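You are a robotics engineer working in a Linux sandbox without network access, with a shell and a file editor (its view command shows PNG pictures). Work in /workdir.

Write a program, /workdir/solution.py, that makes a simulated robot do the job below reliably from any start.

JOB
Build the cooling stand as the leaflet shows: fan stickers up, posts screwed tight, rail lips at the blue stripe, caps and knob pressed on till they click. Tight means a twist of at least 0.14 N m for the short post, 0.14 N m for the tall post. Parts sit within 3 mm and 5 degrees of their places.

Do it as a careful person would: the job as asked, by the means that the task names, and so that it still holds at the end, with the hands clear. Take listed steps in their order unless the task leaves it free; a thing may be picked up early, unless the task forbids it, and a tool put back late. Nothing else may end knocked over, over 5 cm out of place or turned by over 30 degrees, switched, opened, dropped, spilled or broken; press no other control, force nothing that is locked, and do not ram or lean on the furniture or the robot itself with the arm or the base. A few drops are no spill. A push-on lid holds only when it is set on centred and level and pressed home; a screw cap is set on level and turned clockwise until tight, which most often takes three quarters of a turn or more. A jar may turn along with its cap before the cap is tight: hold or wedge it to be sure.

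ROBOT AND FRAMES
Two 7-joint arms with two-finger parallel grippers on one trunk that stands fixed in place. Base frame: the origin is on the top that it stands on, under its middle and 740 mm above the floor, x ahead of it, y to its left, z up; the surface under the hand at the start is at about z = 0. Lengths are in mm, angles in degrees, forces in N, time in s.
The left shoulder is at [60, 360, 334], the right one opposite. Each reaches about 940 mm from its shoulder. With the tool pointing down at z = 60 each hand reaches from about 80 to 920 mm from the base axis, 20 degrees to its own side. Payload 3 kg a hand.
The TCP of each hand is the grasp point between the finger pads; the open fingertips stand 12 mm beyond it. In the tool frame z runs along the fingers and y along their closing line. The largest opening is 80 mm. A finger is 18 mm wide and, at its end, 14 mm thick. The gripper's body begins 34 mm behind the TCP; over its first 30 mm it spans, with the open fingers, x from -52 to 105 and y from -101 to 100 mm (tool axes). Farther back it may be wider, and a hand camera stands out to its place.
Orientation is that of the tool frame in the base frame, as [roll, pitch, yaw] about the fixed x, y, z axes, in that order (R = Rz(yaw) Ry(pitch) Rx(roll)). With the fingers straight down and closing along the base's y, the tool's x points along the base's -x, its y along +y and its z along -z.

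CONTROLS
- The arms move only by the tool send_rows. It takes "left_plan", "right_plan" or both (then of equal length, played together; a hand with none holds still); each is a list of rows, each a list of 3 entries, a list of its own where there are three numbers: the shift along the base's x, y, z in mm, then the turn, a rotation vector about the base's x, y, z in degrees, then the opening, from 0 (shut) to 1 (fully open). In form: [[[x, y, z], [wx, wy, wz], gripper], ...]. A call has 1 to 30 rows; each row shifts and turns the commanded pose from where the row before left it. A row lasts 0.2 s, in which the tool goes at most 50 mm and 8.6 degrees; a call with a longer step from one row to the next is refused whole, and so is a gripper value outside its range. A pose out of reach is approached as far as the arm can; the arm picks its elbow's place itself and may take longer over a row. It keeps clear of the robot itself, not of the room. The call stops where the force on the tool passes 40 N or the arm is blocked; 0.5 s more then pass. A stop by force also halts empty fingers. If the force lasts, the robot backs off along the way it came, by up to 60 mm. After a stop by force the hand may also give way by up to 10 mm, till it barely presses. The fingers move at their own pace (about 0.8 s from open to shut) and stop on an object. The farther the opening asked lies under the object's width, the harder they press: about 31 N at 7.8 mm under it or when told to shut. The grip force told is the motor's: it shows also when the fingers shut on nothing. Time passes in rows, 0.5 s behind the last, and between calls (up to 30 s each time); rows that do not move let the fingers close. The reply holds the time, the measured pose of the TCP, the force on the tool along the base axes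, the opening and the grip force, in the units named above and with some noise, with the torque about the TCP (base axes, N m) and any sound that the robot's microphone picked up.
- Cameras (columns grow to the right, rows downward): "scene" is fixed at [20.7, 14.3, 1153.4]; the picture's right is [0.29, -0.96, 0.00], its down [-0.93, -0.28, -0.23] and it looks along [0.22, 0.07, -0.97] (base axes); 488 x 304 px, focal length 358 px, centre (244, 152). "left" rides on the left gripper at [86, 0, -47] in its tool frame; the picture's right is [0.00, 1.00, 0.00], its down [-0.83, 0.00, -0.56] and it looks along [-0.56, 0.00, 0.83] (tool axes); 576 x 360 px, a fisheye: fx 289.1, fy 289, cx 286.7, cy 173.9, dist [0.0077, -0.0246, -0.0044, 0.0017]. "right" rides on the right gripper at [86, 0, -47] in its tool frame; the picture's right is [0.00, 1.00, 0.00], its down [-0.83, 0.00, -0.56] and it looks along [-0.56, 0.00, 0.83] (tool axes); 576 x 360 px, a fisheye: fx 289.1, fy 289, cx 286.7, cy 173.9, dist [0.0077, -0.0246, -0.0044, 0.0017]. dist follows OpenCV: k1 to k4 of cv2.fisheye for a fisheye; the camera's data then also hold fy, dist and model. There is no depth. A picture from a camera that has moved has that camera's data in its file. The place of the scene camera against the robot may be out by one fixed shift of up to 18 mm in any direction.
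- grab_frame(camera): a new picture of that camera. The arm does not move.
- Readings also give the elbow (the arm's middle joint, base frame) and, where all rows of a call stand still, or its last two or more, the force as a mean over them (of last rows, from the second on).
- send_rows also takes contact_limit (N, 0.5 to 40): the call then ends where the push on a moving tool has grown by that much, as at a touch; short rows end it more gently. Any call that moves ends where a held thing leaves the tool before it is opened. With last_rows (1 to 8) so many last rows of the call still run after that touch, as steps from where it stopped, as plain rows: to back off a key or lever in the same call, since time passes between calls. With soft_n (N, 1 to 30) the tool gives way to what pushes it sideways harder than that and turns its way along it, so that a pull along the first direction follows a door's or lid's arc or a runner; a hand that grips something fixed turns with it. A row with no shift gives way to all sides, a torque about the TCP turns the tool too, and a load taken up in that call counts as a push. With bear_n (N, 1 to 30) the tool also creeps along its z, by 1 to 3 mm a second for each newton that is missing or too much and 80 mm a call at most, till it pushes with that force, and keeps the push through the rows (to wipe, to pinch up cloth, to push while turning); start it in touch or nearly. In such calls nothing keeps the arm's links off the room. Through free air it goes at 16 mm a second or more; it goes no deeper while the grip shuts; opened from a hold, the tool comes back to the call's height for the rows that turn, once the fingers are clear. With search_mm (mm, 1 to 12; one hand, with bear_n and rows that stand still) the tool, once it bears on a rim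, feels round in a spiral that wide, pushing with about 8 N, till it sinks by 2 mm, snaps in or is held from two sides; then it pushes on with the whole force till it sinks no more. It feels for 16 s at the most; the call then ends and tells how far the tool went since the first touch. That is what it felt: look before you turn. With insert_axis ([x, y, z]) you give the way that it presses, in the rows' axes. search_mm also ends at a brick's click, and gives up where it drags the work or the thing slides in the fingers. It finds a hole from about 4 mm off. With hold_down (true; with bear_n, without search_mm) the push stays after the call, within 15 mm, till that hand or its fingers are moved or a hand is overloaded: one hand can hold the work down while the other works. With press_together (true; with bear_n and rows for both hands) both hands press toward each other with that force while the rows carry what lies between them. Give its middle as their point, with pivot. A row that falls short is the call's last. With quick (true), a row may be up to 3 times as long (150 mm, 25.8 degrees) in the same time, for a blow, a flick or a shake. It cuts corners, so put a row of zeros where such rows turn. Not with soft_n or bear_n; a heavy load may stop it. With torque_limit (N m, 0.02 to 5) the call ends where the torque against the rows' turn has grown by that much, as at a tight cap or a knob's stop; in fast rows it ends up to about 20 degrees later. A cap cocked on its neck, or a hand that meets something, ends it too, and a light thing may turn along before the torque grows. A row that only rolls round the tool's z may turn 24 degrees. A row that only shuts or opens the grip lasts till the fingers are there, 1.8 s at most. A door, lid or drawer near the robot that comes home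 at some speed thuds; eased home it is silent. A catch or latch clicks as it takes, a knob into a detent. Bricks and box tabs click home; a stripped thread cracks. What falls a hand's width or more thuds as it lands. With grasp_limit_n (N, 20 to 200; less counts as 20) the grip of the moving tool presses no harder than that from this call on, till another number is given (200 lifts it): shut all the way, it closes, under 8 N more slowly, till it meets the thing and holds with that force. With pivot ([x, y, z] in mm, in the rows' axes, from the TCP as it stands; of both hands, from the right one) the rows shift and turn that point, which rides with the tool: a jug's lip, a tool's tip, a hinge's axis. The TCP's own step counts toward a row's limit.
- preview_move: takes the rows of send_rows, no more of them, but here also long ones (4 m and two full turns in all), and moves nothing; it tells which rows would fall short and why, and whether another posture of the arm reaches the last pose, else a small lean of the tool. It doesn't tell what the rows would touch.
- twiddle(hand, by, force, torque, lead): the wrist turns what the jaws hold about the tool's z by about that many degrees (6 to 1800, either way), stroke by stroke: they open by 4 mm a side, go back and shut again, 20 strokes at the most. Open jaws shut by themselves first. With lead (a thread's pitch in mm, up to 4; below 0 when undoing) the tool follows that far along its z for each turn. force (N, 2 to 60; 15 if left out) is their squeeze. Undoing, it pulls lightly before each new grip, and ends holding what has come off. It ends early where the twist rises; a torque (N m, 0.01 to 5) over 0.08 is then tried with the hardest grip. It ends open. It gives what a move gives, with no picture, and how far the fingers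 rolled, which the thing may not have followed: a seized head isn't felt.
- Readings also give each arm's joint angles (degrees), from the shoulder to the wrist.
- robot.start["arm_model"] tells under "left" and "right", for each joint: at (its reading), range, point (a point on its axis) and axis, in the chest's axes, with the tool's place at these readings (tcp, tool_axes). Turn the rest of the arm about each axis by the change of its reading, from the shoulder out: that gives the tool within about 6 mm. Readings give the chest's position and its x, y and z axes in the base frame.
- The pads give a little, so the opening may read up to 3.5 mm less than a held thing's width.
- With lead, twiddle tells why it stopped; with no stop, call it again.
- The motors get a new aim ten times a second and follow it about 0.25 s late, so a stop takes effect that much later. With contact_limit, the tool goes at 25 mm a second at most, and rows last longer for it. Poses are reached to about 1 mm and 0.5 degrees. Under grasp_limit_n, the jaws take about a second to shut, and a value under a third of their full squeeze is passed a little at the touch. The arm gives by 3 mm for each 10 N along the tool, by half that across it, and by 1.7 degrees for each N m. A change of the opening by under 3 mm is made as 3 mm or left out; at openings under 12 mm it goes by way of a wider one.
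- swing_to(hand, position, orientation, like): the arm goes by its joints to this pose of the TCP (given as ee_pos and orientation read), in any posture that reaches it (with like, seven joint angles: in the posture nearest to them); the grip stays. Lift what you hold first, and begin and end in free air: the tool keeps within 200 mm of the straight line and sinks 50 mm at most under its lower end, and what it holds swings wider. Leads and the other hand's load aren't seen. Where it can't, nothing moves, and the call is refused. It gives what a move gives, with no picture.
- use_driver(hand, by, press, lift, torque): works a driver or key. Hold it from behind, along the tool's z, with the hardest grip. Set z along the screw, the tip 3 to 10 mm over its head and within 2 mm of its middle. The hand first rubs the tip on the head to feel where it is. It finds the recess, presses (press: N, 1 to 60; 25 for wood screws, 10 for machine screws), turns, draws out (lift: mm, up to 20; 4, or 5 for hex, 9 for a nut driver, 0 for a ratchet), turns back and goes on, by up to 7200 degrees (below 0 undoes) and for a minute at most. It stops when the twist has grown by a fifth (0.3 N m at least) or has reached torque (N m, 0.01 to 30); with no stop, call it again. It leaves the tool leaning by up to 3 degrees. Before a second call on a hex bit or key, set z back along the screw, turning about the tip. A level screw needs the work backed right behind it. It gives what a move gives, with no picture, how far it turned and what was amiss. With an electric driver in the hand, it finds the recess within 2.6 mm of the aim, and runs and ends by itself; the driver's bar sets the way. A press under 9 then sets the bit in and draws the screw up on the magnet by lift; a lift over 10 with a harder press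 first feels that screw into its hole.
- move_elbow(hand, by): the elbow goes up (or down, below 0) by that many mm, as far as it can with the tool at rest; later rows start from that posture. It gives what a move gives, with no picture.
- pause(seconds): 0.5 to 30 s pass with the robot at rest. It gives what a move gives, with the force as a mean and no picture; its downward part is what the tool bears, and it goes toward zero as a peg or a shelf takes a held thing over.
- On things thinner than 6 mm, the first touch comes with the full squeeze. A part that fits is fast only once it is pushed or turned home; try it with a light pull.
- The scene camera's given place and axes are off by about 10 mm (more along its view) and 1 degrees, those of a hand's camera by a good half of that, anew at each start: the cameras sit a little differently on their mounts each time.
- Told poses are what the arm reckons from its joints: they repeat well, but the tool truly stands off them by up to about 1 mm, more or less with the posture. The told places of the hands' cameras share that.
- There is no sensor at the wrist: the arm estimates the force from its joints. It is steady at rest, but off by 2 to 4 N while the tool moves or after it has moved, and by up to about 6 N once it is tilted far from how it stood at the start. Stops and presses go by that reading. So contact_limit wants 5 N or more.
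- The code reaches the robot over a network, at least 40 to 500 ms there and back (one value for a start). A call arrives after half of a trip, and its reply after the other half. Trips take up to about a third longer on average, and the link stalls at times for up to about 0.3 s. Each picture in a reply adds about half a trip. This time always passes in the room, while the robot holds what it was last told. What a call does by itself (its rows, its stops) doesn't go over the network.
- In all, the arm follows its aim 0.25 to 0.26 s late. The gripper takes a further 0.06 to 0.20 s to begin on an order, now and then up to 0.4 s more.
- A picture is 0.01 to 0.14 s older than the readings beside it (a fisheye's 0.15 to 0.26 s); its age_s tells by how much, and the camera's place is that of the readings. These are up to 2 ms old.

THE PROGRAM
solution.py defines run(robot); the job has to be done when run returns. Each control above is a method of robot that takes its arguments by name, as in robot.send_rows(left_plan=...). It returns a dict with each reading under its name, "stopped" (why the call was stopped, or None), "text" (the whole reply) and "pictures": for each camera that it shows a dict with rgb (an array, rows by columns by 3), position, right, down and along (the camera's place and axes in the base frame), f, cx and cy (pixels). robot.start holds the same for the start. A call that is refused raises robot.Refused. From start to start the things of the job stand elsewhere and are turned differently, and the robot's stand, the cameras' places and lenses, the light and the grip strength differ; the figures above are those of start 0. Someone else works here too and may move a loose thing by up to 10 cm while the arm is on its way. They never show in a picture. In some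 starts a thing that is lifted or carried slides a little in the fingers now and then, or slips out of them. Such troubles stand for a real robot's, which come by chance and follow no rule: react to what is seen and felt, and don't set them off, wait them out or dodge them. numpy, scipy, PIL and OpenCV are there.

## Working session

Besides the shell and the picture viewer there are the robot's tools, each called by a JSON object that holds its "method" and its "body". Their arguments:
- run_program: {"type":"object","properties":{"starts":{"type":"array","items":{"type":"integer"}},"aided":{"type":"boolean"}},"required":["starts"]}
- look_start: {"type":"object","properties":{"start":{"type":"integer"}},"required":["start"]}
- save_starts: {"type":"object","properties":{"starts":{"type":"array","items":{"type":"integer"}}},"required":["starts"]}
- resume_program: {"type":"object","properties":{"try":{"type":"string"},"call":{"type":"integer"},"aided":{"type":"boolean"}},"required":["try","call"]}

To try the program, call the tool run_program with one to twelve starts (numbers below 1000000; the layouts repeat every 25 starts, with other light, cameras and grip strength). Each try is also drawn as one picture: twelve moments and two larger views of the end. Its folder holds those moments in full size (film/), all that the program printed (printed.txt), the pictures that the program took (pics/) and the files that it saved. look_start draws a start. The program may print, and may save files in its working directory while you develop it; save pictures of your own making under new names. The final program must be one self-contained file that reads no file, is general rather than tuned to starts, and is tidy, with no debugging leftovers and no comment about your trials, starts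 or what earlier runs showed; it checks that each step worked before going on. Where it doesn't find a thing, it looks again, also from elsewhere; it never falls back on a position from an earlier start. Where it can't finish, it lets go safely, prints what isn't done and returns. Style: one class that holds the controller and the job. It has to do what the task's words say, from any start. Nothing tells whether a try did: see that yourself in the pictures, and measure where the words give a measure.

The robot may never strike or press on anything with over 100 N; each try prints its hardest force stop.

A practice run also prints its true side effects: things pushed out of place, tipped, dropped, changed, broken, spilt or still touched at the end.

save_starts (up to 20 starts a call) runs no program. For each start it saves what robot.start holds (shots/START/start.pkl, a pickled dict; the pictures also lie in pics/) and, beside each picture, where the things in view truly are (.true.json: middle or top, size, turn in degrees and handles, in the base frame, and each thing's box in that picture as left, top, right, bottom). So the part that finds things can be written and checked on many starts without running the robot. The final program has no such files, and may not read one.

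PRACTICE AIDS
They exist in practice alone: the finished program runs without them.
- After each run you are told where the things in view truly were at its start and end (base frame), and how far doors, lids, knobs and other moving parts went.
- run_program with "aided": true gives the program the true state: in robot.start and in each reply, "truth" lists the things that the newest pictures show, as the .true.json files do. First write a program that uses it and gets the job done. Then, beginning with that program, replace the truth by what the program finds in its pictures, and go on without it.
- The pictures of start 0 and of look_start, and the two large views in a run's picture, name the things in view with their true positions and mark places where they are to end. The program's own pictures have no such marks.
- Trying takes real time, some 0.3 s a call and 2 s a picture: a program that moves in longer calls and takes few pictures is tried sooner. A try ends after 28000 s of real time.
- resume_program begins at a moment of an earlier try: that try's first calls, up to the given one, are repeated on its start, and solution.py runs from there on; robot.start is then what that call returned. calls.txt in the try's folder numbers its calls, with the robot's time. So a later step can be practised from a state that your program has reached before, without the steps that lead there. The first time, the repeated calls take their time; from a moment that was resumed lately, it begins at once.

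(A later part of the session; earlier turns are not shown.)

```bash
cd /workdir && cat src/e_*.py src/f_*.py
```

```text
    # ------------------------------------------------------------------------------------------ finding things

    def look(self, hand):
        """A picture from a hand's camera at rest, with the camera's pose and what stands in its way."""
        self.send(hand, STILL)
        picture = self.robot.grab_frame(camera=hand)['pictures'][hand]
        told = frame(picture['position'])
        told[:3, :3] = np.array([picture['right'], picture['down'], picture['along']]).T
        tool = told @ inv(self.lens.setdefault(hand, inv(self.pose(hand)) @ told))
        blockers = placed(finger_solids(self.opening(hand)), tool) + CAMERA_STAND + ARM_BASE['left'] + ARM_BASE['right']
        for arm in HANDS:
            points = arm_points(arm_frames(arm, self.joints(arm)))
            blockers += [rod(2 * r, z - r, z + r, x, y) for (x, y, z), r in zip(points, ARM_RADII) if z < told[2, 3]]
        blockers += placed([box(150, 206, -110, 12, 30)], self.pose(OTHER[hand]))
        view = Record(rgb=picture['rgb'].astype(np.float32), focal=np.array([picture['f'], picture['fy']]),
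                      centre=np.array([picture['cx'], picture['cy']]), dist=list(picture['dist']), told=told,
                      camera=told @ self.mount.get(hand, np.eye(4)), tool=tool, blockers=blockers)
        if hand not in self.tint:
            self.tint[hand] = table_tint(view)
        view.colours, view.gradients = colour_maps(view.rgb, self.tint[hand]), gradients(view.rgb)
        return view

    def look_at(self, hand, target, yaws, tilt, away):
        """A list with one picture of the target, or with none if the arm cannot get there."""
        return [self.look(hand)] if self.visit(hand, [viewpoint(target, yaw, tilt, away) for yaw in yaws]) else []

    def find_plate(self, views):
        """The plate is a grey slab with table round it and a blue stripe along one side."""
        colours, plate = top_view(views, PLATE_TOP), MODELS['plate']
        seated = [solid for seat in self.seats if seat.part for solid in placed(seat.part.model.solids, seat.pose)]

        def match(pose):
            inside = stencil(plate.solids, pose)
            rim = stencil(plate.solids, pose, 24) - stencil(plate.solids, pose, 6)
            stripe = stencil([box(200, 14, 0, 1, 0, -89)], pose)
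            return (mean_under(colours['green'], rim) + mean_under(colours['grey'] + colours['black'], inside)
                    + 0.5 * mean_under(colours['blue'], stripe))

        score, pose = best_places([frame(yaw=yaw) for yaw in range(0, 360, 4)], match, 1, 0)[0]
        if score < 1.3:
            raise Trouble('the plate was not found')
        return max((fit_pose(views, plate, way, (4, 4, 0, 0, 0, 1.5), blockers=placed(seated, way))
                    for way in (pose, pose @ frame(yaw=180))), key=lambda fit: fit.share).pose

    def calibrate(self, hand, views):
        """Works out how the hand's camera really sits on its mount, from pictures of the plate from several sides."""
        plate, spread = MODELS['plate'], np.array([10, 10, 0, 0, 0, 3, 6, 6, 8, 1, 1, 1.0])
        start, side = self.find_plate(views), 1 if hand == 'right' else -1
        self.place_plate(start)
        for yaw, tilt, away in ((0, 0, 230), (60, 25, 260), (120, 0, 230), (180, 0, 230), (-60, 0, 230)):
            views = views + self.look_at(hand, carry(start, (0, 0, PLATE_TOP)), side * yaw + np.array([0, -20, 20]),
                                         tilt, away)
        marks = []
        for view in views:
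            fit = fit_pose([view], plate, start, (12, 12, 6, 0.5, 0.5, 1.5))
            if fit.share > 0.45 and fit.count > 250:
                points = seen_edges(view, view.camera, plate, fit.pose, ())[::10, 0]
                marks.append((view, points, project(view, carry(inv(view.camera) @ fit.pose, points))))

        def scene(x, view):
            return altered(view.told, x[6:]), altered(start, x[:6])

        def misses(x):
            return np.concatenate([(project(view, carry(np.linalg.solve(*scene(x * spread, view)), points))
                                    - pixels).ravel() for view, points, pixels in marks] + [x])

        rough = least_squares(misses, 0 * spread, loss='cauchy', f_scale=2).x * spread
        fit = fit_edges(views, plate, lambda x, view: scene(rough + x, view), spread, reaches=(5, 4, 3, 2, 2))
        if fit.share < 0.55 or fit.doubt[6:9].max() > 1:
            raise Trouble(f'the {hand} camera could not be calibrated')
        self.mount[hand] = altered(np.eye(4), (rough + fit.x)[6:])
        for view in views:
            view.camera = view.told @ self.mount[hand]
        return views

    def place_plate(self, pose):
        """Notes where the plate is; what is seated on it goes with it."""
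        self.plate = pose
        for seat in self.seats:
            if seat.part:
                seat.part.pose = pose @ seat.end

    def find_furniture(self, views):
        """The leaflet's front edge, and the wall just beyond the table's right edge."""
        green = top_view(views, 0)['green']

        def match(pose):
            front, sheet = stencil([box(420, 24, 0, 1, 0, -14)], pose), stencil([box(420, 40, 0, 1, 0, 22)], pose)
            sides = stencil([box(26, 30, 0, 1, x, 10) for x in (-226, 226)], pose)
            return (mean_under(green, front) + mean_under(green, sides)) / 2 - mean_under(green, sheet)

        score, pose = best_places([frame(yaw=yaw) for yaw in range(-134, -45, 2)], match, 1, 0)[0]
        if score > 0.6:
            self.leaflet = pose
        table = MAP_CORNER[1] + MAP_STEP * np.flatnonzero(green[130:260].mean(0) > 0.6)
        self.edges = min(table[0], -540), max(table[-1], 540)

    def floor_under(self, spot):
        """The height of whatever a loose part would lie on there."""
        solids = self.things([part for part in self.parts if not part.seated])
        return max([0.0] + [pose[2, 3] + half[2] for pose, half, is_round in solids if half[0] > 14
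                            and distance([(pose, half, is_round)], np.array([[*spot[:2], pose[2, 3]]]))[0] < 0])

    def guesses(self, kind, colours, count):
        """Poses in which a part of this kind would explain a patch of colour that no known part explains."""
        model = MODELS[kind]
        known = [solid for part in self.parts if set(part.model.colours) & set(model.colours)
                 for solid in placed(part.model.solids, part.pose)]
        known += placed([box(440, 400, 0, 1, 0, 200)], self.leaflet) if self.leaflet is not None else []
        known += placed(MODELS['plate'].solids, self.plate) if 'grey' in model.colours else []
        table = box(820, self.edges[1] - self.edges[0], 0, 1, 340, np.mean(self.edges))
        colour = sum(colours[name] for name in model.colours) * cover([table]) * (1 - cover(known, 3))

        def match(pose):
            rim = stencil(model.solids, pose, 8) - stencil(model.solids, pose, 2)
            return mean_under(colour, stencil(model.solids, pose)) - mean_under(colour + colours['black'] / 4, rim)

        for poses in resting_poses(kind):
            for score, pose in best_places(poses, match, count, model.size.min() + 4):
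                centre = middle(model, pose)
                for floor in {self.floor_under(centre), 12 * (kind == 'guard')} if score > 0.2 else ():
                    yield resting(model, pose, floor)
                    if len(model.solids) > 1 and not (model.round and upright(pose)):
                        yield resting(model, altered(pose, (0, 0, 0, 0, 0, 180), frame(centre)), floor)

    def find_parts(self, views):
        """Lists the loose parts afresh, large ones first, so that small ones are not seen in them."""
        self.parts = [part for part in self.parts if part.seated]
        colours = top_view(views, 12)
        for kind in ('lipped rail', 'plain rail', 'fan', 'guard', 'tall post', 'short post', 'knob', 'cap'):
            model, wanted = MODELS[kind], sum(seat.kind == kind and not seat.part for seat in self.seats)
            fits = []
            for pose in self.guesses(kind, colours, wanted + 2) if wanted else ():
                near = sorted((view for view in views if in_sight(view, carry(pose, model.body))[1].mean() > 0.3),
                              key=lambda view: norm((view.camera - pose)[:3, 3]))[:4]
                fits.append(fit_pose(near, model, pose, planar(model, pose, 3), blockers=self.things()))
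            for fit in sorted(fits, key=lambda fit: -fit.score):
                others = [solid for part in self.parts for solid in placed(part.model.solids, part.pose)]
                if wanted and fit.score > 0.25 and distance(others, carry(fit.pose, model.body)).min() > 0:
                    self.parts.append(Record(kind=kind, model=model, pose=fit.pose, seated=False))
                    wanted -= 1
        raised_guards = [part.pose[:3, 3] for part in self.parts if part.kind == 'guard' and 6 < part.pose[2, 3] < 18]
        if len(raised_guards) > 1 and not self.clutter:
            one, other = max(itertools.combinations(raised_guards, 2), key=lambda pair: norm(pair[0] - pair[1]))
            self.clutter = placed([box(norm(one - other) + 110, 34, -12, 0)], frame((one + other) / 2, heading(one - other)))

    def survey(self, shift=(0, 0)):
        """Looks over the whole table with both hands and finds the plate, the furniture and the loose parts."""
        views = []
        for hand in HANDS:
            self.grip(hand, 80)
            own = [view for spot in SURVEY[hand] for view in self.look_at(hand, (*np.add(spot, shift), 0), [0], 34, 420)]
            views += own if hand in self.mount else self.calibrate(hand, own)
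        self.place_plate(self.find_plate(views))
        self.find_furniture(views)
        self.find_parts(views)

    # ------------------------------------------------------------------------------------------ choosing moves

    def stance(self, hand, part, pose, grip, lift=HOVER):
        """The cost of coming straight down to a grip on the part at a pose, and the posture above it."""
        tool, width = pose @ grip, round(span(part.model, grip))
        key = (hand, id(part), width, lift, (np.round(tool, 1) + 0).tobytes())
        if key not in self.stances:
            shape = np.vstack([HAND_BODY, finger_points(min(width + 2 * FINGER_ROOM, 80))])
            points = np.array([carry(raised(tool, height), shape[:, :3]) for height in (0, 15, 35, lift)])
            gap = self.hand_gap(hand, points, shape[:, 3], parked(OTHER[hand], tool[:3, 3]), [part]).min()
            shunned = any(hand == other and max(map(norm, difference(bad, tool))) < 8 for other, bad in self.shunned)
            self.stances[key] = np.inf, None
            if gap > 0.5 and not shunned:
                cost, joints = self.reach(hand, [raised(tool, lift), tool])
                self.stances[key] = cost + (max(8 - gap, 0) / 3) ** 2, joints
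        return self.stances[key]

    def takes(self, part, pose, tilts):
        """The ways to take hold of the part at a pose, easiest first; tilts are pairs for taking and setting down."""
        options = [Record(cost=self.stance(hand, part, pose, grip)[0], hand=hand, grip=grip, tilt=after)
                   for before, after in tilts for grip in grips(part.model, pose, before, after) for hand in HANDS]
        return sorted((option for option in options if option.cost < np.inf), key=lambda option: option.cost)

    def seat_cost(self, part, seat, hand, grip, end):
        """The cost of seating the part at an end pose. A post needs room for a stroke as well."""
        cost = self.stance(hand, part, end, grip, seat.lift)[0]
        if seat.screwed and cost < np.inf:
            room = [self.stance(hand, part, end @ frame(yaw=-angle), grip, seat.lift)[0] for angle in STROKE]
            cost += np.sum(np.cumsum(np.array(room) > 12) > 0) if room[1] < np.inf else np.inf
        return cost

    def seat_grip(self, part, seat):
        """The easiest grip on the part in its seat, with the least tilts of the hand that will do."""
        end = self.plate @ seat.pose
        for tilts in TILTS:
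            options = [Record(cost=self.seat_cost(part, seat, hand, grip, end), hand=hand, grip=grip, tilts=tilts)
                       for tilt in tilts for grip in grips(part.model, end, tilt, tilt) for hand in HANDS]
            options = [option for option in options if option.cost < 20]
            if options:
                return min(options, key=lambda option: option.cost)
        raise Trouble(f'no hand reaches the place of the {seat.kind}')

    def to_seat(self, part, pose, seat, tilts):
        """The easiest move that takes the part from a pose to its seat in one grip, or None."""
        best = Record(cost=np.inf)
        for take in self.takes(part, pose, [(tilt, tilt) for tilt in tilts]) if upright(pose) else ():
            for angle in part.model.turns if take.cost < best.cost else ():
                end = seat.pose @ frame(yaw=angle)
                cost = take.cost + self.seat_cost(part, seat, take.hand, take.grip, self.plate @ end)
                if cost < best.cost:
                    best = Record(cost=cost, part=part, hand=take.hand, grip=take.grip, end=end, rest=None)
        return best if best.cost < np.inf else None

    def free_spots(self, part, toward):
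        """Spots on the table for setting a part down: roomy, easy to reach and on the way toward a place."""
        here = middle(part.model, part.pose)[:2]
        grid = np.array([here] + list(itertools.product(range(170, 620, 30), range(-510, 511, 30))))
        points = np.c_[grid, np.full(len(grid), 10)]
        room = distance(self.things([part]) + self.room() + CAMERA_STAND, points)
        cost = (norm(grid - here, axis=1) + norm(grid - toward[:2], axis=1) + 3 * np.maximum(110 - room, 0)
                + 4 * np.maximum(230 - distance(BASE_COLUMNS, points), 0))
        spots = []
        for i in np.argsort(cost):
            if room[i] > 35 and all(norm(grid[i] - spot) > 70 for spot in spots + self.taken_spots):
                spots.append(grid[i])
        return spots[:14]

    def to_table(self, part, takes, toward, helps):
        """The easiest move with one of the takes that sets the part down in a pose that helps, or None."""
        takes = list({(take.hand, take.tilt): take for take in takes[::-1]}.values())
        around = self.things([part]) + self.room()
        for spot in self.free_spots(part, toward) if takes else ():
            moves = []
            for take, yaw in itertools.product(takes, range(0, 360, 30)):
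                rest = resting(part.model, tool_frame((*spot, 0), yaw, take.tilt) @ inv(take.grip))
                if distance(around, carry(rest, part.model.edges[::5, 0])).min() > 20:
                    cost = take.cost + self.stance(take.hand, part, release_pose(rest, take.grip), take.grip)[0]
                    moves.append(Record(cost=cost, part=part, hand=take.hand, grip=take.grip, rest=rest))
            for move in sorted(moves, key=lambda move: move.cost)[:12]:
                if move.cost < 30 and helps(move.rest):
                    return move
        return None

    def moves(self, seat):
        """Moves that bring a part nearer to the seat, best first: straight there, turned upright, or to a better spot."""
        there = (self.plate @ seat.pose)[:3, 3]
        loose = [part for part in self.parts if not part.seated]
        parts = sorted((part for part in loose if part.kind == seat.kind),
                       key=lambda part: (not upright(part.pose), norm(part.pose[:3, 3] - there)))
        if not parts:
            raise Trouble(f'no {seat.kind} was found')
        tilts = self.seat_grip(parts[0], seat).tilts
        level = [[(tilt, tilt) for tilt in group] for group in TILTS]
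        for part in parts:
            yield self.to_seat(part, part.pose, seat, tilts)
        for part in parts:
            def ready(pose):
                return self.to_seat(part, pose, seat, tilts) if upright(pose) else self.takes(part, pose, FLIPS)

            flips = [] if upright(part.pose) else [(FLIPS, ready), (FLIPS, lambda pose: True)]
            for pairs, helps in flips + [(pairs, ready) for pairs in level]:
                yield self.to_table(part, self.takes(part, part.pose, pairs), there, helps)
        for part in parts + sorted(loose, key=lambda other: distance(placed(other.model.solids, other.pose),
                                                                     parts[0].pose[None, :3, 3])[0])[1:4]:
            for pairs in level:
                yield self.to_table(part, self.takes(part, part.pose, pairs), there,
                                    lambda pose: norm((pose - part.pose)[:3, 3]) > 100)

    def next_move(self, seat):
        self.stances = {}
        move = next(filter(None, self.moves(seat)), None)
        if move is None:
            raise Trouble(f'no hand can take a {seat.kind}')
        return move
```

```bash
cd /workdir && cat src/g_*.py src/h_*.py
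```

```text
    # ------------------------------------------------------------------------------------------ handling parts

    def come_over(self, hand, part, pose, grip, lift=HOVER):
        """Travels to the posture from which the hand comes straight down to its grip on the part at a pose."""
        self.stances = {}
        tool = pose @ grip
        joints = self.reach(hand, [raised(tool, lift), tool])[1]
        try:
            if joints is None:
                raise Trouble(f'the {hand} hand does not reach the {part.kind}')
            self.travel(hand, joints)
            if not self.allows(hand, self.rows_to(hand, tool, 10)):
                raise Trouble(f'the {hand} hand cannot come down with the {part.kind}')
        except Trouble:
            self.shunned.append((hand, tool))
            raise

    def close_on(self, hand, part, grip):
        """Comes down round the part and shuts the fingers on it."""
        tool = part.pose @ grip
        self.glide(hand, raised(tool, self.pose(hand)[2, 3] - tool[2, 3]))
        if self.lower(hand, raised(tool, 3), 4) > 2 or self.lower(hand, tool, 1.5) > 2:
            raise Trouble(f'the fingers met something over the {part.kind}')
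        self.glide(hand, tool)
        self.grip(hand, 0)
        if abs(self.opening(hand) + 1 - span(part.model, grip)) > 3:
            raise Trouble(f'the fingers did not shut on the {part.kind}')

    def pick_up(self, hand, part, grip):
        self.grip(hand, span(part.model, grip) + 2 * FINGER_ROOM)
        self.come_over(hand, part, part.pose, grip)
        fit = fit_pose([self.look(hand)], part.model, part.pose, planar(part.model, part.pose, 3),
                       blockers=self.things([part]))
        if fit.score < 0.25:
            raise Trouble(f'the {part.kind} is no longer where it was')
        part.pose = fit.pose
        self.close_on(hand, part, grip)
        part.grasp, part.width = inv(self.pose(hand)) @ part.pose, self.opening(hand)
        part.grasp[1, 3] = inv(grip)[1, 3]
        self.held[hand] = part
        self.rise(hand)

    def find_in_hand(self, hand, view):
        """Measures how the held part sits in the fingers, for it may have slid. Tells whether it was seen there."""
        part = self.held[hand]
        pivot = view.tool @ frame(middle(part.model, part.grasp))
        fit = fit_pose([view], part.model, view.tool @ part.grasp, (2.5, 0.5, 2.5, 0.4, 3, 0.4), pivot)
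        if fit.share > 0.5:
            part.grasp = inv(view.tool) @ fit.pose
        return fit.share > 0.5

    def find_seat(self, seat, view, load=()):
        """Finds the plate afresh in a close picture, and gives its pose as it appears round the seat."""
        pivot = frame(carry(self.plate, (*seat.pose[:2, 3], PLATE_TOP)))
        others = [solid for part in self.parts if part.seated for solid in placed(part.model.solids, part.pose)]
        fit = fit_pose([view], MODELS['plate'], self.plate, (2, 2, 0.7, 0.05, 0.05, 0.6), pivot, others + list(load))
        if fit.share < 0.5:
            raise Trouble('the plate is no longer where it was')
        self.place_plate(frame((*fit.pose[:2, 3], 0), heading(fit.pose[:, 0])))
        return fit.pose

    def let_go(self, hand):
        """Opens the fingers a little and draws the hand up."""
        self.held[hand] = None
        if not self.jaws[hand]:
            self.grip(hand, self.opening(hand) + 1 + 2 * FINGER_ROOM)
        if self.pose(hand)[2, 3] < 150:
            self.rise(hand)

    def set_down(self, hand, rest):
        """Sets the held part down in a pose on the table."""
        part = self.held[hand]
        self.come_over(hand, part, release_pose(rest, inv(part.grasp)), inv(part.grasp))
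        seen = self.find_in_hand(hand, self.look(hand))
        tool = release_pose(rest, inv(part.grasp)) @ inv(part.grasp)
        self.glide(hand, raised(tool, HOVER))
        height = self.lower(hand, raised(tool, 6), 4)
        if (height + 6 if height > 2 else self.lower(hand, raised(tool, -0.7), 1.2)) > (5 if seen else 20):
            self.taken_spots.append(rest[:2, 3])
            raise Trouble(f'something is in the way of setting the {part.kind} down')
        part.pose = rest
        self.let_go(hand)

    def thread_on(self, hand, seat, end):
        """Lowers the held part onto its pins, stud or pegs. The end pose is given in the plate's frame."""
        part = self.held[hand]
        self.come_over(hand, part, self.plate @ end, inv(part.grasp), seat.lift)
        for height in (seat.lift, seat.depth + 6):
            view = self.look(hand)
            if not self.find_in_hand(hand, view):
                raise Trouble(f'the {part.kind} is out of place in the fingers')
            load = placed(part.model.solids, view.tool @ part.grasp)
            home = self.find_seat(seat, view, load) @ end @ inv(part.grasp)
            self.glide(hand, raised(home, height))
            self.lower(hand, raised(home, seat.depth + (6 if height == seat.lift else 2.5)), 4)
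        self.glide(hand, raised(home, seat.depth + 2))
        self.clicked = False
        if self.lower(hand, raised(home, -1), 1.3) - 1 > seat.proud:
            self.send(hand, STILL * 10, bear_n=28 if seat.pressed else 10, search_mm=4, insert_axis=DOWN)
            if not self.clicked and self.lower(hand, nudged(self.pose(hand), (0, 0, home[2, 3] - 1 - self.pose(hand)[2, 3])), 1.3) - 1 > seat.proud:
                raise Trouble(f'the {part.kind} would not go onto its place')
        part.pose, part.seated, seat.part, seat.end = self.plate @ end, True, part, end

    def check_seat(self, hand, seat, proud):
        """Looks whether the part sits in its seat, no higher than given."""
        view, part = self.look(hand), seat.part
        pose = self.find_seat(seat, view) @ inv(self.plate) @ part.pose
        fit = fit_pose([view], part.model, pose, (1, 1, 2, 0.5, 0.5, 0.5), blockers=self.things([part]))
        return fit.share > 0.35 and norm(fit.x[:2]) < 3 and fit.x[2] < proud

    def press(self, hand):
        """Presses straight down till a click is heard."""
        for force in (24, 30):
            if not self.clicked:
                self.send(hand, STILL * 8, bear_n=force, insert_axis=DOWN)
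        return self.clicked

    def press_with_fingertips(self, seat):
        """Presses a cap or the knob home with the shut fingers."""
        part, take = seat.part, self.seat_grip(seat.part, seat)
        part.pose, seat.end = self.plate @ seat.pose, seat.pose
        tool = part.pose @ take.grip
        tool[2, 3] = part.pose[2, 3] + part.model.size[2] + 12
        self.grip(take.hand, 0)
        self.come_over(take.hand, part, part.pose, inv(part.pose) @ tool)
        self.find_seat(seat, self.look(take.hand))
        self.clicked = False
        self.lower(take.hand, raised(tool, 14), 4)
        self.lower(take.hand, raised(tool, -2), 1.3)
        pressed = self.press(take.hand)
        self.let_go(take.hand)
        return pressed

    def turning_room(self, hand, part, axis, side):
        """How far the hand can turn round a post's axis, in one direction."""
        tool, joints, angle = self.pose(hand), self.joints(hand), 0
        shape = np.vstack([HAND_BODY, finger_points(part.model.size[0] + 2 * FINGER_ROOM)])
        while angle < 120:
            pose = altered(tool, (0, 0, 0, 0, 0, side * (angle + 15)), axis)
            options = postures(hand, pose, self.limits)
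            if not len(options):
                break
            nearest = options[norm(options - joints, axis=1).argmin()]
            gap = self.hand_gap(hand, carry(pose, shape[:, :3])[None], shape[:, 3], self.joints(OTHER[hand]), [part])
            if norm(nearest - joints) > 45 or gap[0] < 1 or self.strain(hand, nearest[None])[0] > 14:
                break
            joints, angle = nearest, angle + 15
        while angle and not self.allows(hand, self.rows_round(hand, axis, side * angle)):
            angle -= 15
        return angle

    def rows_round(self, hand, axis, angle):
        poses = [altered(self.pose(hand), (0, 0, 0, 0, 0, part), axis)
                 for part in np.linspace(0, angle, int(np.ceil(abs(angle) / 7.5)) + 1)]
        return [difference(*pair) for pair in zip(poses, poses[1:])]

    def twist(self, hand):
        """The torque about the vertical, as a mean of some readings at rest."""
        return np.mean([self.send(hand, STILL) and self.now[hand + '_torque'][2] for _ in range(2)])

    def stroke(self, hand, axis, angle):
        """Turns the post in the fingers clockwise, opens them, and gives the twist that it bore at the end."""
        if not self.send(hand, self.rows_round(hand, axis, -angle) + STILL, torque_limit=0.25):
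            self.send(hand, self.rows_round(hand, axis, -2.5) + STILL)
        loaded = self.twist(hand)
        self.held[hand] = None
        self.grip(hand, self.opening(hand) + 1 + 2 * FINGER_ROOM)
        return loaded - self.twist(hand)

    def screw_tight(self, seat):
        """Turns a post that stands on its stud, stroke by stroke, till it has twice borne more than the twist asked."""
        part, take = seat.part, self.seat_grip(seat.part, seat)
        hand, part.pose, seat.end = take.hand, self.plate @ seat.pose, seat.pose
        self.grip(hand, part.model.size[0] + 2 * FINGER_ROOM)
        self.come_over(hand, part, part.pose, take.grip, seat.lift)
        self.find_seat(seat, self.look(hand))
        self.close_on(hand, part, raised(take.grip, 2))
        axis, turned, proofs = frame(part.pose[:3, 3]), 0, 0
        angle = self.turning_room(hand, part, axis, -1)
        start = self.pose(hand)
        while proofs < 2 and turned < 2500:
            if angle < 15:
                self.shunned.append((hand, start))
                raise Trouble(f'there is no room to turn the {part.kind}')
            proofs = proofs + 1 if self.stroke(hand, axis, angle) > TIGHT + 0.06 else 0
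            back = difference(self.pose(hand), start)[1][2]
            turned += back
            if proofs < 2:
                self.send(hand, self.rows_round(hand, axis, back) + STILL)
                self.glide(hand, start)
                self.grip(hand, 0)
                if abs(self.opening(hand) + 1 - part.model.size[0]) > 3:
                    raise Trouble(f'the fingers did not shut on the {part.kind}')
        self.let_go(hand)
        return proofs == 2 and self.check_seat(hand, seat, 2)

    # ------------------------------------------------------------------------------------------ the job

    def fill(self, seat):
        """Brings a part to the seat, by way of the table where one grip will not do."""
        for _ in range(6):
            move = self.next_move(seat)
            self.pick_up(move.hand, move.part, move.grip)
            if move.rest is None:
                break
            self.set_down(move.hand, move.rest)
        else:
            raise Trouble(f'no {seat.kind} could be brought within reach')
        hand, part = move.hand, move.part
        self.thread_on(hand, seat, move.end)
        fast = self.press(hand) if seat.pressed else not seat.screwed
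        if seat.screwed:
            axis = frame((self.pose(hand) @ part.grasp)[:3, 3])
            self.stroke(hand, axis, self.turning_room(hand, part, axis, -1))
        self.let_go(hand)
        if not self.check_seat(hand, seat, seat.proud + 1):
            part.seated, seat.part = False, None
            raise Trouble(f'the {seat.kind} is not in its place')
        seat.done = fast

    def finish(self, seat):
        if not seat.part:
            self.fill(seat)
        if not seat.done:
            seat.done = self.screw_tight(seat) if seat.screwed else self.press_with_fingertips(seat)
        if not seat.done:
            raise Trouble(f'the {seat.kind} is not fast')

    def put_away(self, hand):
        """Sets the held part down where it came from, or else on a free spot."""
        part = self.held[hand]
        rest = part.pose
        for _ in range(4):
            try:
                if self.pose(hand)[2, 3] < 150:
                    self.rise(hand)
                if rest is not None:
                    return self.set_down(hand, rest)
            except Trouble as trouble:
                print(trouble)
            if self.held[hand] is None:
                return
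            grip = inv(part.grasp)
            take = Record(cost=0, hand=hand, grip=grip, tilt=tilt_of(part.pose @ grip))
            move = self.to_table(part, [take], part.pose[:3, 3], lambda pose: True)
            rest = move and move.rest
        self.lower(hand, raised(self.pose(hand), 14 - self.pose(hand)[2, 3]), 4)

    def clear_hands(self):
        for hand in HANDS:
            try:
                if self.held[hand] is not None and not self.held[hand].seated:
                    self.put_away(hand)
                self.let_go(hand)
            except Trouble as trouble:
                print(trouble)

    def build(self):
        """Works through the seats in order. After any trouble it clears its hands and looks over the table anew."""
        troubles, surveyed = 0, False
        for seat in self.seats:
            for attempt in range(ATTEMPTS):
                try:
                    if not surveyed:
                        self.survey(SURVEY_SHIFTS[attempt % len(SURVEY_SHIFTS)])
                        surveyed = True
                    self.finish(seat)
                    break
                except Trouble as trouble:
                    print(trouble)
                    surveyed = False
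                    self.clear_hands()
            if not seat.done:
                break
        for hand in HANDS:
            try:
                self.follow(hand, parked(hand, np.array([600, 0])))
            except Trouble as trouble:
                print(trouble)
        left = [seat.kind for seat in self.seats if not seat.done]
        print('Not done: ' + ', '.join(left) if left else 'The stand is built.')


def run(robot):
    StandBuilder(robot).build()
```

```bash
cd /workdir && for f in mk.sh dbg.py lg.py dump.py t16.py plan.py fake.py data.py t21.py viz.py; do echo "### $f"; cat dev/$f; done; ls runs; ls runs/018* | head -40; du -sh runs; df -h . | tail -1
```

```text
### mk.sh
#!/bin/bash
cd /workdir; cat src/*.py "$@" > solution.py; cat src/*.py > dev/sol.py; python3 -m py_compile solution.py
### dbg.py


import pickle, time, traceback, sys
np.set_printoptions(suppress=True,precision=1,linewidth=190)
LOG=open('debug.log','w')
def log(*a): print(*a,file=LOG,flush=True)
class Logger:
    def __init__(s,robot): s.robot=robot; s.start=robot.start; s.Refused=robot.Refused; s.n=0; s.last=None
    def __getattr__(s,name):
        def call(**k):
            s.n+=1; d={a:(b if not a.endswith('plan') else (len(b),np.sum([x[0] for x in b],0).round(1).tolist(),np.sum([x[1] for x in b],0).round(1).tolist(),round(b[-1][2],2))) for a,b in k.items()}
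            d={a:np.round(b).astype(int).tolist() if isinstance(b,list) else b for a,b in d.items()}
            head=f"  #{s.n} {name} {' '.join(f'{a[:6]}={b}' for a,b in d.items())}"
            try: r=getattr(s.robot,name)(**k)
            except s.Refused as e: log(head,'REFUSED',e); raise
            h=k.get('hand') or ('left' if 'left_plan' in k else 'right')
            if name=='grab_frame': s.last=r
            if h+'_ee_pos' in r:
                extra=[l for l in r['text'].split('\n') if not l.startswith(('left_','right_','chest','t:','left joints','right joints'))]
                log(head,f"-> t{r['t']} {r[h+'_ee_pos']} {r[h+'_orientation']} F{r[h+'_contact_force']} T{r[h+'_torque'][2]} w{r[h+'_gripper_width']} g{r[h+'_grip_force']} q{np.round(r[h+'_joint angles']).astype(int).tolist()} {' | '.join(extra)}")
            else: log(head, r['text'][:300] if 'fall short' in r.get('text','') else '')
            return r
        return call
_fit=fit_pose
KIND={id(m):k for k,m in MODELS.items()}
FITS=[]
def fit_pose(views,model,pose,spread,pivot=None,blockers=()):
    f=_fit(views,model,pose,spread,pivot,blockers); who=sys._getframe(1).f_code.co_name
    if who not in ('find_parts','calibrate','<genexpr>'):
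        log(f' fit {who} {KIND[id(model)]} v{getattr(views[0],"n",0)} x{f.x} d{f.doubt[:3]} share {f.share:.2f} n{f.count} fill {f.filled:.2f}')
        FITS.append((who,[v.n for v in views],KIND[id(model)],pose,spread,pivot,list(blockers),f.pose))
    return f
VIEWS=[]
class Dbg(StandBuilder):
    def look(s,hand):
        v=super().look(hand); v.n=len(VIEWS); v.hand=hand; VIEWS.append(v); log(f' view {v.n}')
        if len(VIEWS)>40: o=VIEWS[-40]; VIEWS[-40]=slim(o)
        return v
    def survey(s,*a):
        super().survey(*a); log('SURVEY plate',s.plate[:2,3],round(heading(s.plate[:,0]),1),'edges',s.edges,'leaflet',None if s.leaflet is None else (s.leaflet[:2,3],round(heading(s.leaflet[:,0]))),[(p.kind,middle(p.model,p.pose).round().astype(int).tolist(),round(p.pose[2,2])) for p in s.parts if not p.seated])
    def next_move(s,seat):
        m=super().next_move(seat); log(f'MOVE #{s.robot.n} {m.part.kind} at',m.part.pose[:3,3],m.hand,f'cost {m.cost:.0f} tilt {tilt_of(m.part.pose@m.grip):.0f}','to seat' if m.rest is None else 'to table',seat.pose[:3,3] if m.rest is None else m.rest[:3,3]); return m
    def stroke(s,h,axis,angle):
        t=super().stroke(h,axis,angle); log(f' stroke {angle} twist {t:.2f}'); return t
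    def clear_hands(s):
        log(f'TROUBLE #{s.robot.n} v{len(VIEWS)-1}',sys.exc_info()[1]); super().clear_hands()
def slim(v):
    d={k:x for k,x in vars(v).items() if k not in ('colours','gradients')}; d['rgb']=d['rgb'].astype(np.uint8); return d
def run(robot):
    s=Dbg(Logger(robot)); t0=time.time()
    try: s.build()
    finally:
        log('END',s.now['t'],f'{time.time()-t0:.0f}s real',s.robot.n,'calls')
        V=[v if isinstance(v,dict) else slim(v) for v in VIEWS]
        for v in V: v['rgb']=cv2.imencode('.png',v['rgb'])[1]
        pickle.dump(dict(views=V,fits=FITS,tint=s.tint,mount=s.mount),open('dump.pkl','wb'))
### lg.py
import sys,re
run,a,b=sys.argv[1],int(sys.argv[2]),int(sys.argv[3]); n=0
for l in open(f'/workdir/runs/{run}/debug.log'):
    m=re.match(r'  #(\d+) ',l)
    if m: n=int(m[1])
    if a<=n<=b:
        if 'grab_frame' in l or l.startswith(' view') or ('preview' in l and 'fall short' not in l): continue
        l=l.rstrip().replace('send_rows ','').replace(', ',',').replace('left_p=','L').replace('right_=','R').replace('[0.0,0.0,0.0]','0').replace('the force on the tool changed by as much as was asked; the commanded pose now lies on the row\'s line,as far along as the tool got','CONTACT').replace('; the commanded pose is now the measured one','').replace('-0.0','0').replace('.0,',',').replace('.0]',']')
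        if len(sys.argv)<5: l=re.sub(r' q\[[^\]]*\]','',l); l=re.sub(r'(-> t\S+ \[[^\]]*\]) \[[^\]]*\]',r'\1',l); l=re.sub(r'positi=.*like=','',l)
        print(l.strip()[:330])
### dump.py
import sys,time; sys.path.insert(0,'/workdir/dev')
import numpy as np, pickle, cv2
from sol import *
from viz import grid
np.set_printoptions(suppress=True,precision=1,linewidth=190)
def load(run): return pickle.load(open(f'/workdir/runs/{run}/dump.pkl','rb'))
def view(D,i,full=True):
    v=Record(**D['views'][i]); v.rgb=cv2.imdecode(v.rgb,1).astype(np.float32)
    if full: v.colours,v.gradients=colour_maps(v.rgb,D['tint'][v.hand]),gradients(v.rgb)
    return v
def overlay(v,items=(),scale=1,crop=None,gamma=.7,text=None):
    im=(255*(np.clip(v.rgb[:,:,::-1],0,255)/255)**gamma).astype(np.uint8)
    im=cv2.resize(im,None,fx=scale,fy=scale,interpolation=cv2.INTER_CUBIC)
    for m,P,bl in items:
        e=seen_edges(v,v.camera,m,P,bl)
        for p in project(v,carry(inv(v.camera)@P,e[:,0])): cv2.circle(im,tuple(np.round(((p+.5)*scale-.5)*4).astype(int)),2,(0,255,255),-1,shift=2)
    if crop: im=im[int(crop[1]*scale):int(crop[3]*scale),int(crop[0]*scale):int(crop[2]*scale)]
    im=im[::-1,::-1].copy(); cv2.putText(im,text or f'v{v.n}',(4,im.shape[0]-6),0,.5,(0,255,255),1); return im
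def around(v,point,size,scale,items=(),text=None):
    c=project(v,carry(inv(v.camera),np.array(point,float))); x=int(np.clip(c[0]-size/2,0,576-size)); y=int(np.clip(c[1]-size/2,0,360-size))
    return overlay(v,items,scale,(x,y,x+size,y+size),text=text)
if __name__=='__main__':
    # dump.py cols mode run:i,j run:k   mode: full | hand, + for overlays
    ims=[]; mode=sys.argv[2]
    for a in sys.argv[3:]:
        run,ids=a.split(':'); D=load(run)
        for i in map(int,ids.split(',')):
            v=view(D,i,False); it=[(MODELS[f[2]],f[7],f[6]) for f in D['fits'] if f[1]==[i]] if '+' in mode else []
            ims.append(overlay(v,it,1.5,(150,130,430,360)) if 'hand' in mode else overlay(v,it,.75 if 'small' in mode else 1))
    cv2.imwrite('/workdir/m.png',grid(ims,int(sys.argv[1])))
### t16.py
from plan import *
for n in map(int,sys.argv[1:]) if len(sys.argv)>1 else range(25):
    b=builder(n); out=[]; t0=time.time()
    for seat in b.seats:
        c=[p for p in b.parts if p.kind==seat.kind and not p.seated]
        if not c: 
            b.parts.append(Record(kind=seat.kind,model=MODELS[seat.kind],pose=b.plate@seat.pose,seated=True)); out.append('-'); continue
        p=c[0]; o=seat.kind[0]+':'
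        try:
          for k in range(6):
            m=b.next_move(seat); p=m.part; T=p.pose@m.grip; t=tilt_of(T)
            o+=('' if p.kind==seat.kind else f'[{p.kind}]')+f'{m.hand[0]}{m.cost:.0f}'+(f'/{t:.0f}' if abs(t)>1 else '')
            if m.rest is None: break
            p.pose=m.rest; o+='>'
        except Trouble as e: o+=f'!!{e} {p.pose[:2,3].round()}'
        p.pose=b.plate@seat.pose; p.seated=True; out.append(o)
    print(n,f'{time.time()-t0:.0f}s',' '.join(out),flush=True)
### plan.py
from fake import *
NAMES={'small fan':'fan','fan guard':'guard','pin cap':'cap','speed knob':'knob'}
L=pickle.load(open('/workdir/dev/layouts.pkl','rb'))
def builder(n):
    b=StandBuilder(Fake(pickle.load(open(f'/workdir/shots/{n}/start.pkl','rb')))); b.stances={}; b.edges=(-580,580) if min(t["centre"][1] for t in L[n])>-540 else (-780,580)
    for t in L[n]:
        k=NAMES.get(t['name'],t['name'])
        if k=='leaflet': b.leaflet=frame(t['centre'][:2]+[0],t['yaw'])@frame((0,-96,0))
        elif k=='cooler plate': b.plate=frame(t['centre'][:2]+[0],t['yaw'])
        elif k in MODELS:
            P=frame(t['centre'][:2]+[t['foot_top_z'][0]+.3],t['yaw'])
            if t['tilt']==90: P=frame(t['centre'][:2]+[12.8],t['yaw'],90)@frame((0,0,-t['size'][2]/2))
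            b.parts.append(Record(kind=k,model=MODELS[k],pose=P,grasp=None,seated=False))
    if b.leaflet is None: b.leaflet=frame((650,60,0),-90)
    return b
### fake.py
import sys,time; sys.path.insert(0,'/workdir/dev')
import numpy as np, pickle
from sol import *
np.set_printoptions(suppress=True,precision=2,linewidth=170)
class Fake:
    class Refused(Exception): pass
    def __init__(s,start): s.start=start; s.st=dict(start); s.n=0; s.lim=np.array(start['arm_model']['right']['range'])
    def setq(s,h,q):
        P=tool_pose(h,q); s.st=dict(s.st); s.st[h+'_joint angles']=list(q); s.st[h+'_ee_pos']=P[:3,3].tolist(); s.st[h+'_orientation']=Rotation.from_matrix(P[:3,:3]).as_euler('xyz',degrees=True).tolist()
    def swing_to(s,hand,position,orientation,like): s.setq(hand,np.array(like)); s.n+=1; return s.st
    def send_rows(s,**k):
        for h in HANDS:
            if h+'_plan' in k:
                q=np.array(s.st[h+'_joint angles']); P=tool_pose(h,q)
                for d,w,g in k[h+'_plan']:
                    P=nudged(P,d,w)
                    if np.any(d) or np.any(w):
                        Q=postures(h,P,s.lim+[-3,3],1.); q=Q[norm(Q-q,axis=1).argmin()]
                s.setq(h,q); s.st[h+'_gripper_width']=g*80
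        return s.st
    def grab_frame(s,camera): return {}
### data.py
import sys,time; sys.path.insert(0,'/workdir/dev')
import numpy as np, pickle, cv2
from sol import *
from viz import grid
np.set_printoptions(suppress=True,precision=2,linewidth=190)
NAMES={'small fan':'fan','fan guard':'guard','pin cap':'cap','speed knob':'knob','cooler plate':'plate'}
def mkview(r,hand,mount=np.eye(4),table=None):
    p=r['pictures'][hand]; told=np.eye(4); told[:3,:3]=np.array([p['right'],p['down'],p['along']]).T; told[:3,3]=p['position']
    ro,pi,ya=r[hand+'_orientation']; tool=frame(r[hand+'_ee_pos'],ya,pi,ro)
    v=Record(hand=hand,rgb=p['rgb'].astype(np.float32),told=told,camera=told@mount,tool=tool,focal=np.array([p['f'],p['fy']]),centre=np.array([p['cx'],p['cy']]),dist=list(p['dist']),
       blockers=placed(finger_solids(r[hand+'_gripper_width']),tool)+CAMERA_STAND+ARM_BASE['left']+ARM_BASE['right'],tag=r.get('tag'),r=r)
    v.gradients=gradients(v.rgb); v.table=table_tint(v) if table is None else table; v.colours=colour_maps(v.rgb,v.table)
    return v
cal=pickle.load(open('/workdir/dev/cal.pkl','rb'))
def dataset(n,calibrated=True):
    st,log,truth=pickle.load(open(f'/workdir/runs/008_start{n}/data.pkl','rb')); V=[]; tab={}
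    for r in log:
        h=r['hand']; V.append(mkview(r,h,cal[n,h][1] if calibrated else np.eye(4),tab.get(h))); tab[h]=V[-1].table
    return st,V,truth
PAL=dict(green=(60,130,60),grey=(230,230,230),black=(160,0,160),red=(0,0,255),orange=(0,170,255),blue=(255,80,0))
def paint(c): return np.clip(sum(c[k][...,None]*np.array(PAL[k]) for k in PAL),0,255).astype(np.uint8)
def overlay(v,items,scale=3,crop=(150,130,430,360),gamma=.75):
    im=(255*(np.clip(v.rgb[:,:,::-1],0,255)/255)**gamma).astype(np.uint8)
    im=cv2.resize(im,None,fx=scale,fy=scale,interpolation=cv2.INTER_CUBIC)
    for m,P,bl in items:
        e=seen_edges(v,v.camera,m,P,bl)
        for p in project(v,carry(inv(v.camera)@P,e[:,0])): cv2.circle(im,tuple(np.round(((p+.5)*scale-.5)*4).astype(int)),3,(0,255,255),-1,shift=2)
    if crop: im=im[int(crop[1]*scale):int(crop[3]*scale),int(crop[0]*scale):int(crop[2]*scale)]
    return im[::-1,::-1].copy()
### t21.py
from data import *
from fake import Fake
for n in map(int,sys.argv[1:]):
    st,V,T=dataset(n,False); b=StandBuilder(Fake(st)); t0=time.time(); views=[]
    for h in HANDS:
        C=[v for v in V if v.hand==h and v.tag=='cal']; b.look_at=lambda *a: [C.pop(0)] if C else []
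        views+=b.calibrate(h,[v for v in V if v.hand==h and v.tag=='survey']); print(n,h,'mount err',*difference(cal[n,h][1],b.mount[h]),f'{time.time()-t0:.0f}s')
    b.place_plate(b.find_plate(views)); b.find_furniture(views); b.find_parts(views)
    print('  plate',*difference(cal[n,'left'][0],b.plate),'leaflet',b.leaflet[:2,3],round(heading(b.leaflet[:,0])),b.edges,len(b.parts),f'{time.time()-t0:.0f}s')
    o=[]
    for t in T:
        k=NAMES.get(t['name'],t['name'])
        if k in MODELS and k!='plate':
            cs=[(carry(p.pose,(p.model.hull.max(0)+p.model.hull.min(0))/2)-t['centre'],p) for p in b.parts if p.kind==k]
            if not cs: o.append(k+' MISSING'); continue
            d,p=min(cs,key=lambda o:norm(o[0])); a=0
            if t['tilt']==90: a=(heading(p.pose[:,2])-t['yaw']+180)%360-180
            elif not p.model.round: w=360/len(p.model.turns); a=(heading(p.pose[:,0])-t['yaw']+w/2)%w-w/2
            o.append(f'{k[0]} {norm(d):.1f}/{a:.0f}/{p.score:.2f}'+(' BAD' if norm(d)>3 or abs(a)>4 or upright(p.pose)!=(t['tilt']==0) else ''))
    print('  ',', '.join(o))
    for k,d in b.dbg.items(): w=sum(s.kind==k for s in b.seats); print('    ',k,d[w-1:w+2]) if len(sys.argv)<4 else 0
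### viz.py
import numpy as np, cv2, pickle
def proj(p, X):
    X=np.asarray(X,float)-np.asarray(p['position'])
    x=X@p['right']; y=X@p['down']; z=X@p['along']
    if 'dist' in p:
        r=np.hypot(x,y)+1e-9; t=np.arctan2(r,z); k=p['dist']; t2=t*t
        d=t*(1+t2*(k[0]+t2*(k[1]+t2*(k[2]+t2*k[3]))))
        return np.stack([p['cx']+p['f']*d*x/r, p['cy']+p['fy']*d*y/r],-1)
    return np.stack([p['cx']+p['f']*x/z,p['cy']+p['f']*y/z],-1)
def plane(p,o,u,v,w,h,s):
    a,b=np.meshgrid((np.arange(int(w*s))+.5)/s-w/2,(np.arange(int(h*s))+.5)/s-h/2)
    X=np.array(o)+a[...,None]*np.array(u)+b[...,None]*np.array(v)
    m=proj(p,X).astype(np.float32)
    return cv2.remap(p['rgb'][:,:,::-1],m[...,0],m[...,1],cv2.INTER_CUBIC)
def load(f):
    r=pickle.load(open(f,'rb')); return r, list(r['pictures'].values())[0]
def wb(im,q=97):
    im=im.astype(float); return np.clip(im/np.percentile(im.reshape(-1,3),q,axis=0)*235,0,255).astype(np.uint8)
def grid(ims,n):
    h=max(i.shape[0] for i in ims); w=max(i.shape[1] for i in ims)
    ims=[np.pad(i if i.ndim==3 else cv2.cvtColor(i,cv2.COLOR_GRAY2BGR),((0,h-i.shape[0]),(0,w-i.shape[1]),(0,0))) for i in ims]
    while len(ims)%n: ims.append(ims[0]*0)
    return np.vstack([np.hstack(ims[i:i+n]) for i in range(0,len(ims),n)])
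003_start6
004_start0
005_start0
006_start0
007_start0
008_start1
008_start11
008_start13
008_start14
008_start16
008_start22
008_start23
008_start4
009_start22
010_start22
011_start22
012_start22
013_start22
014_start22
015_start22
016_start1
017_start1
018_start1
018_start13
018_start22
runs/018_start1:
calls.txt
debug.log
dump.pkl
film
film.png
pics
printed.txt
solution.py

runs/018_start13:
calls.txt
debug.log
dump.pkl
film
film.png
pics
printed.txt
solution.py

runs/018_start22:
calls.txt
debug.log
dump.pkl
film
film.png
pics
printed.txt
solution.py
641M	runs
/dev/vda        252G  2.1G   80G   3% /
```

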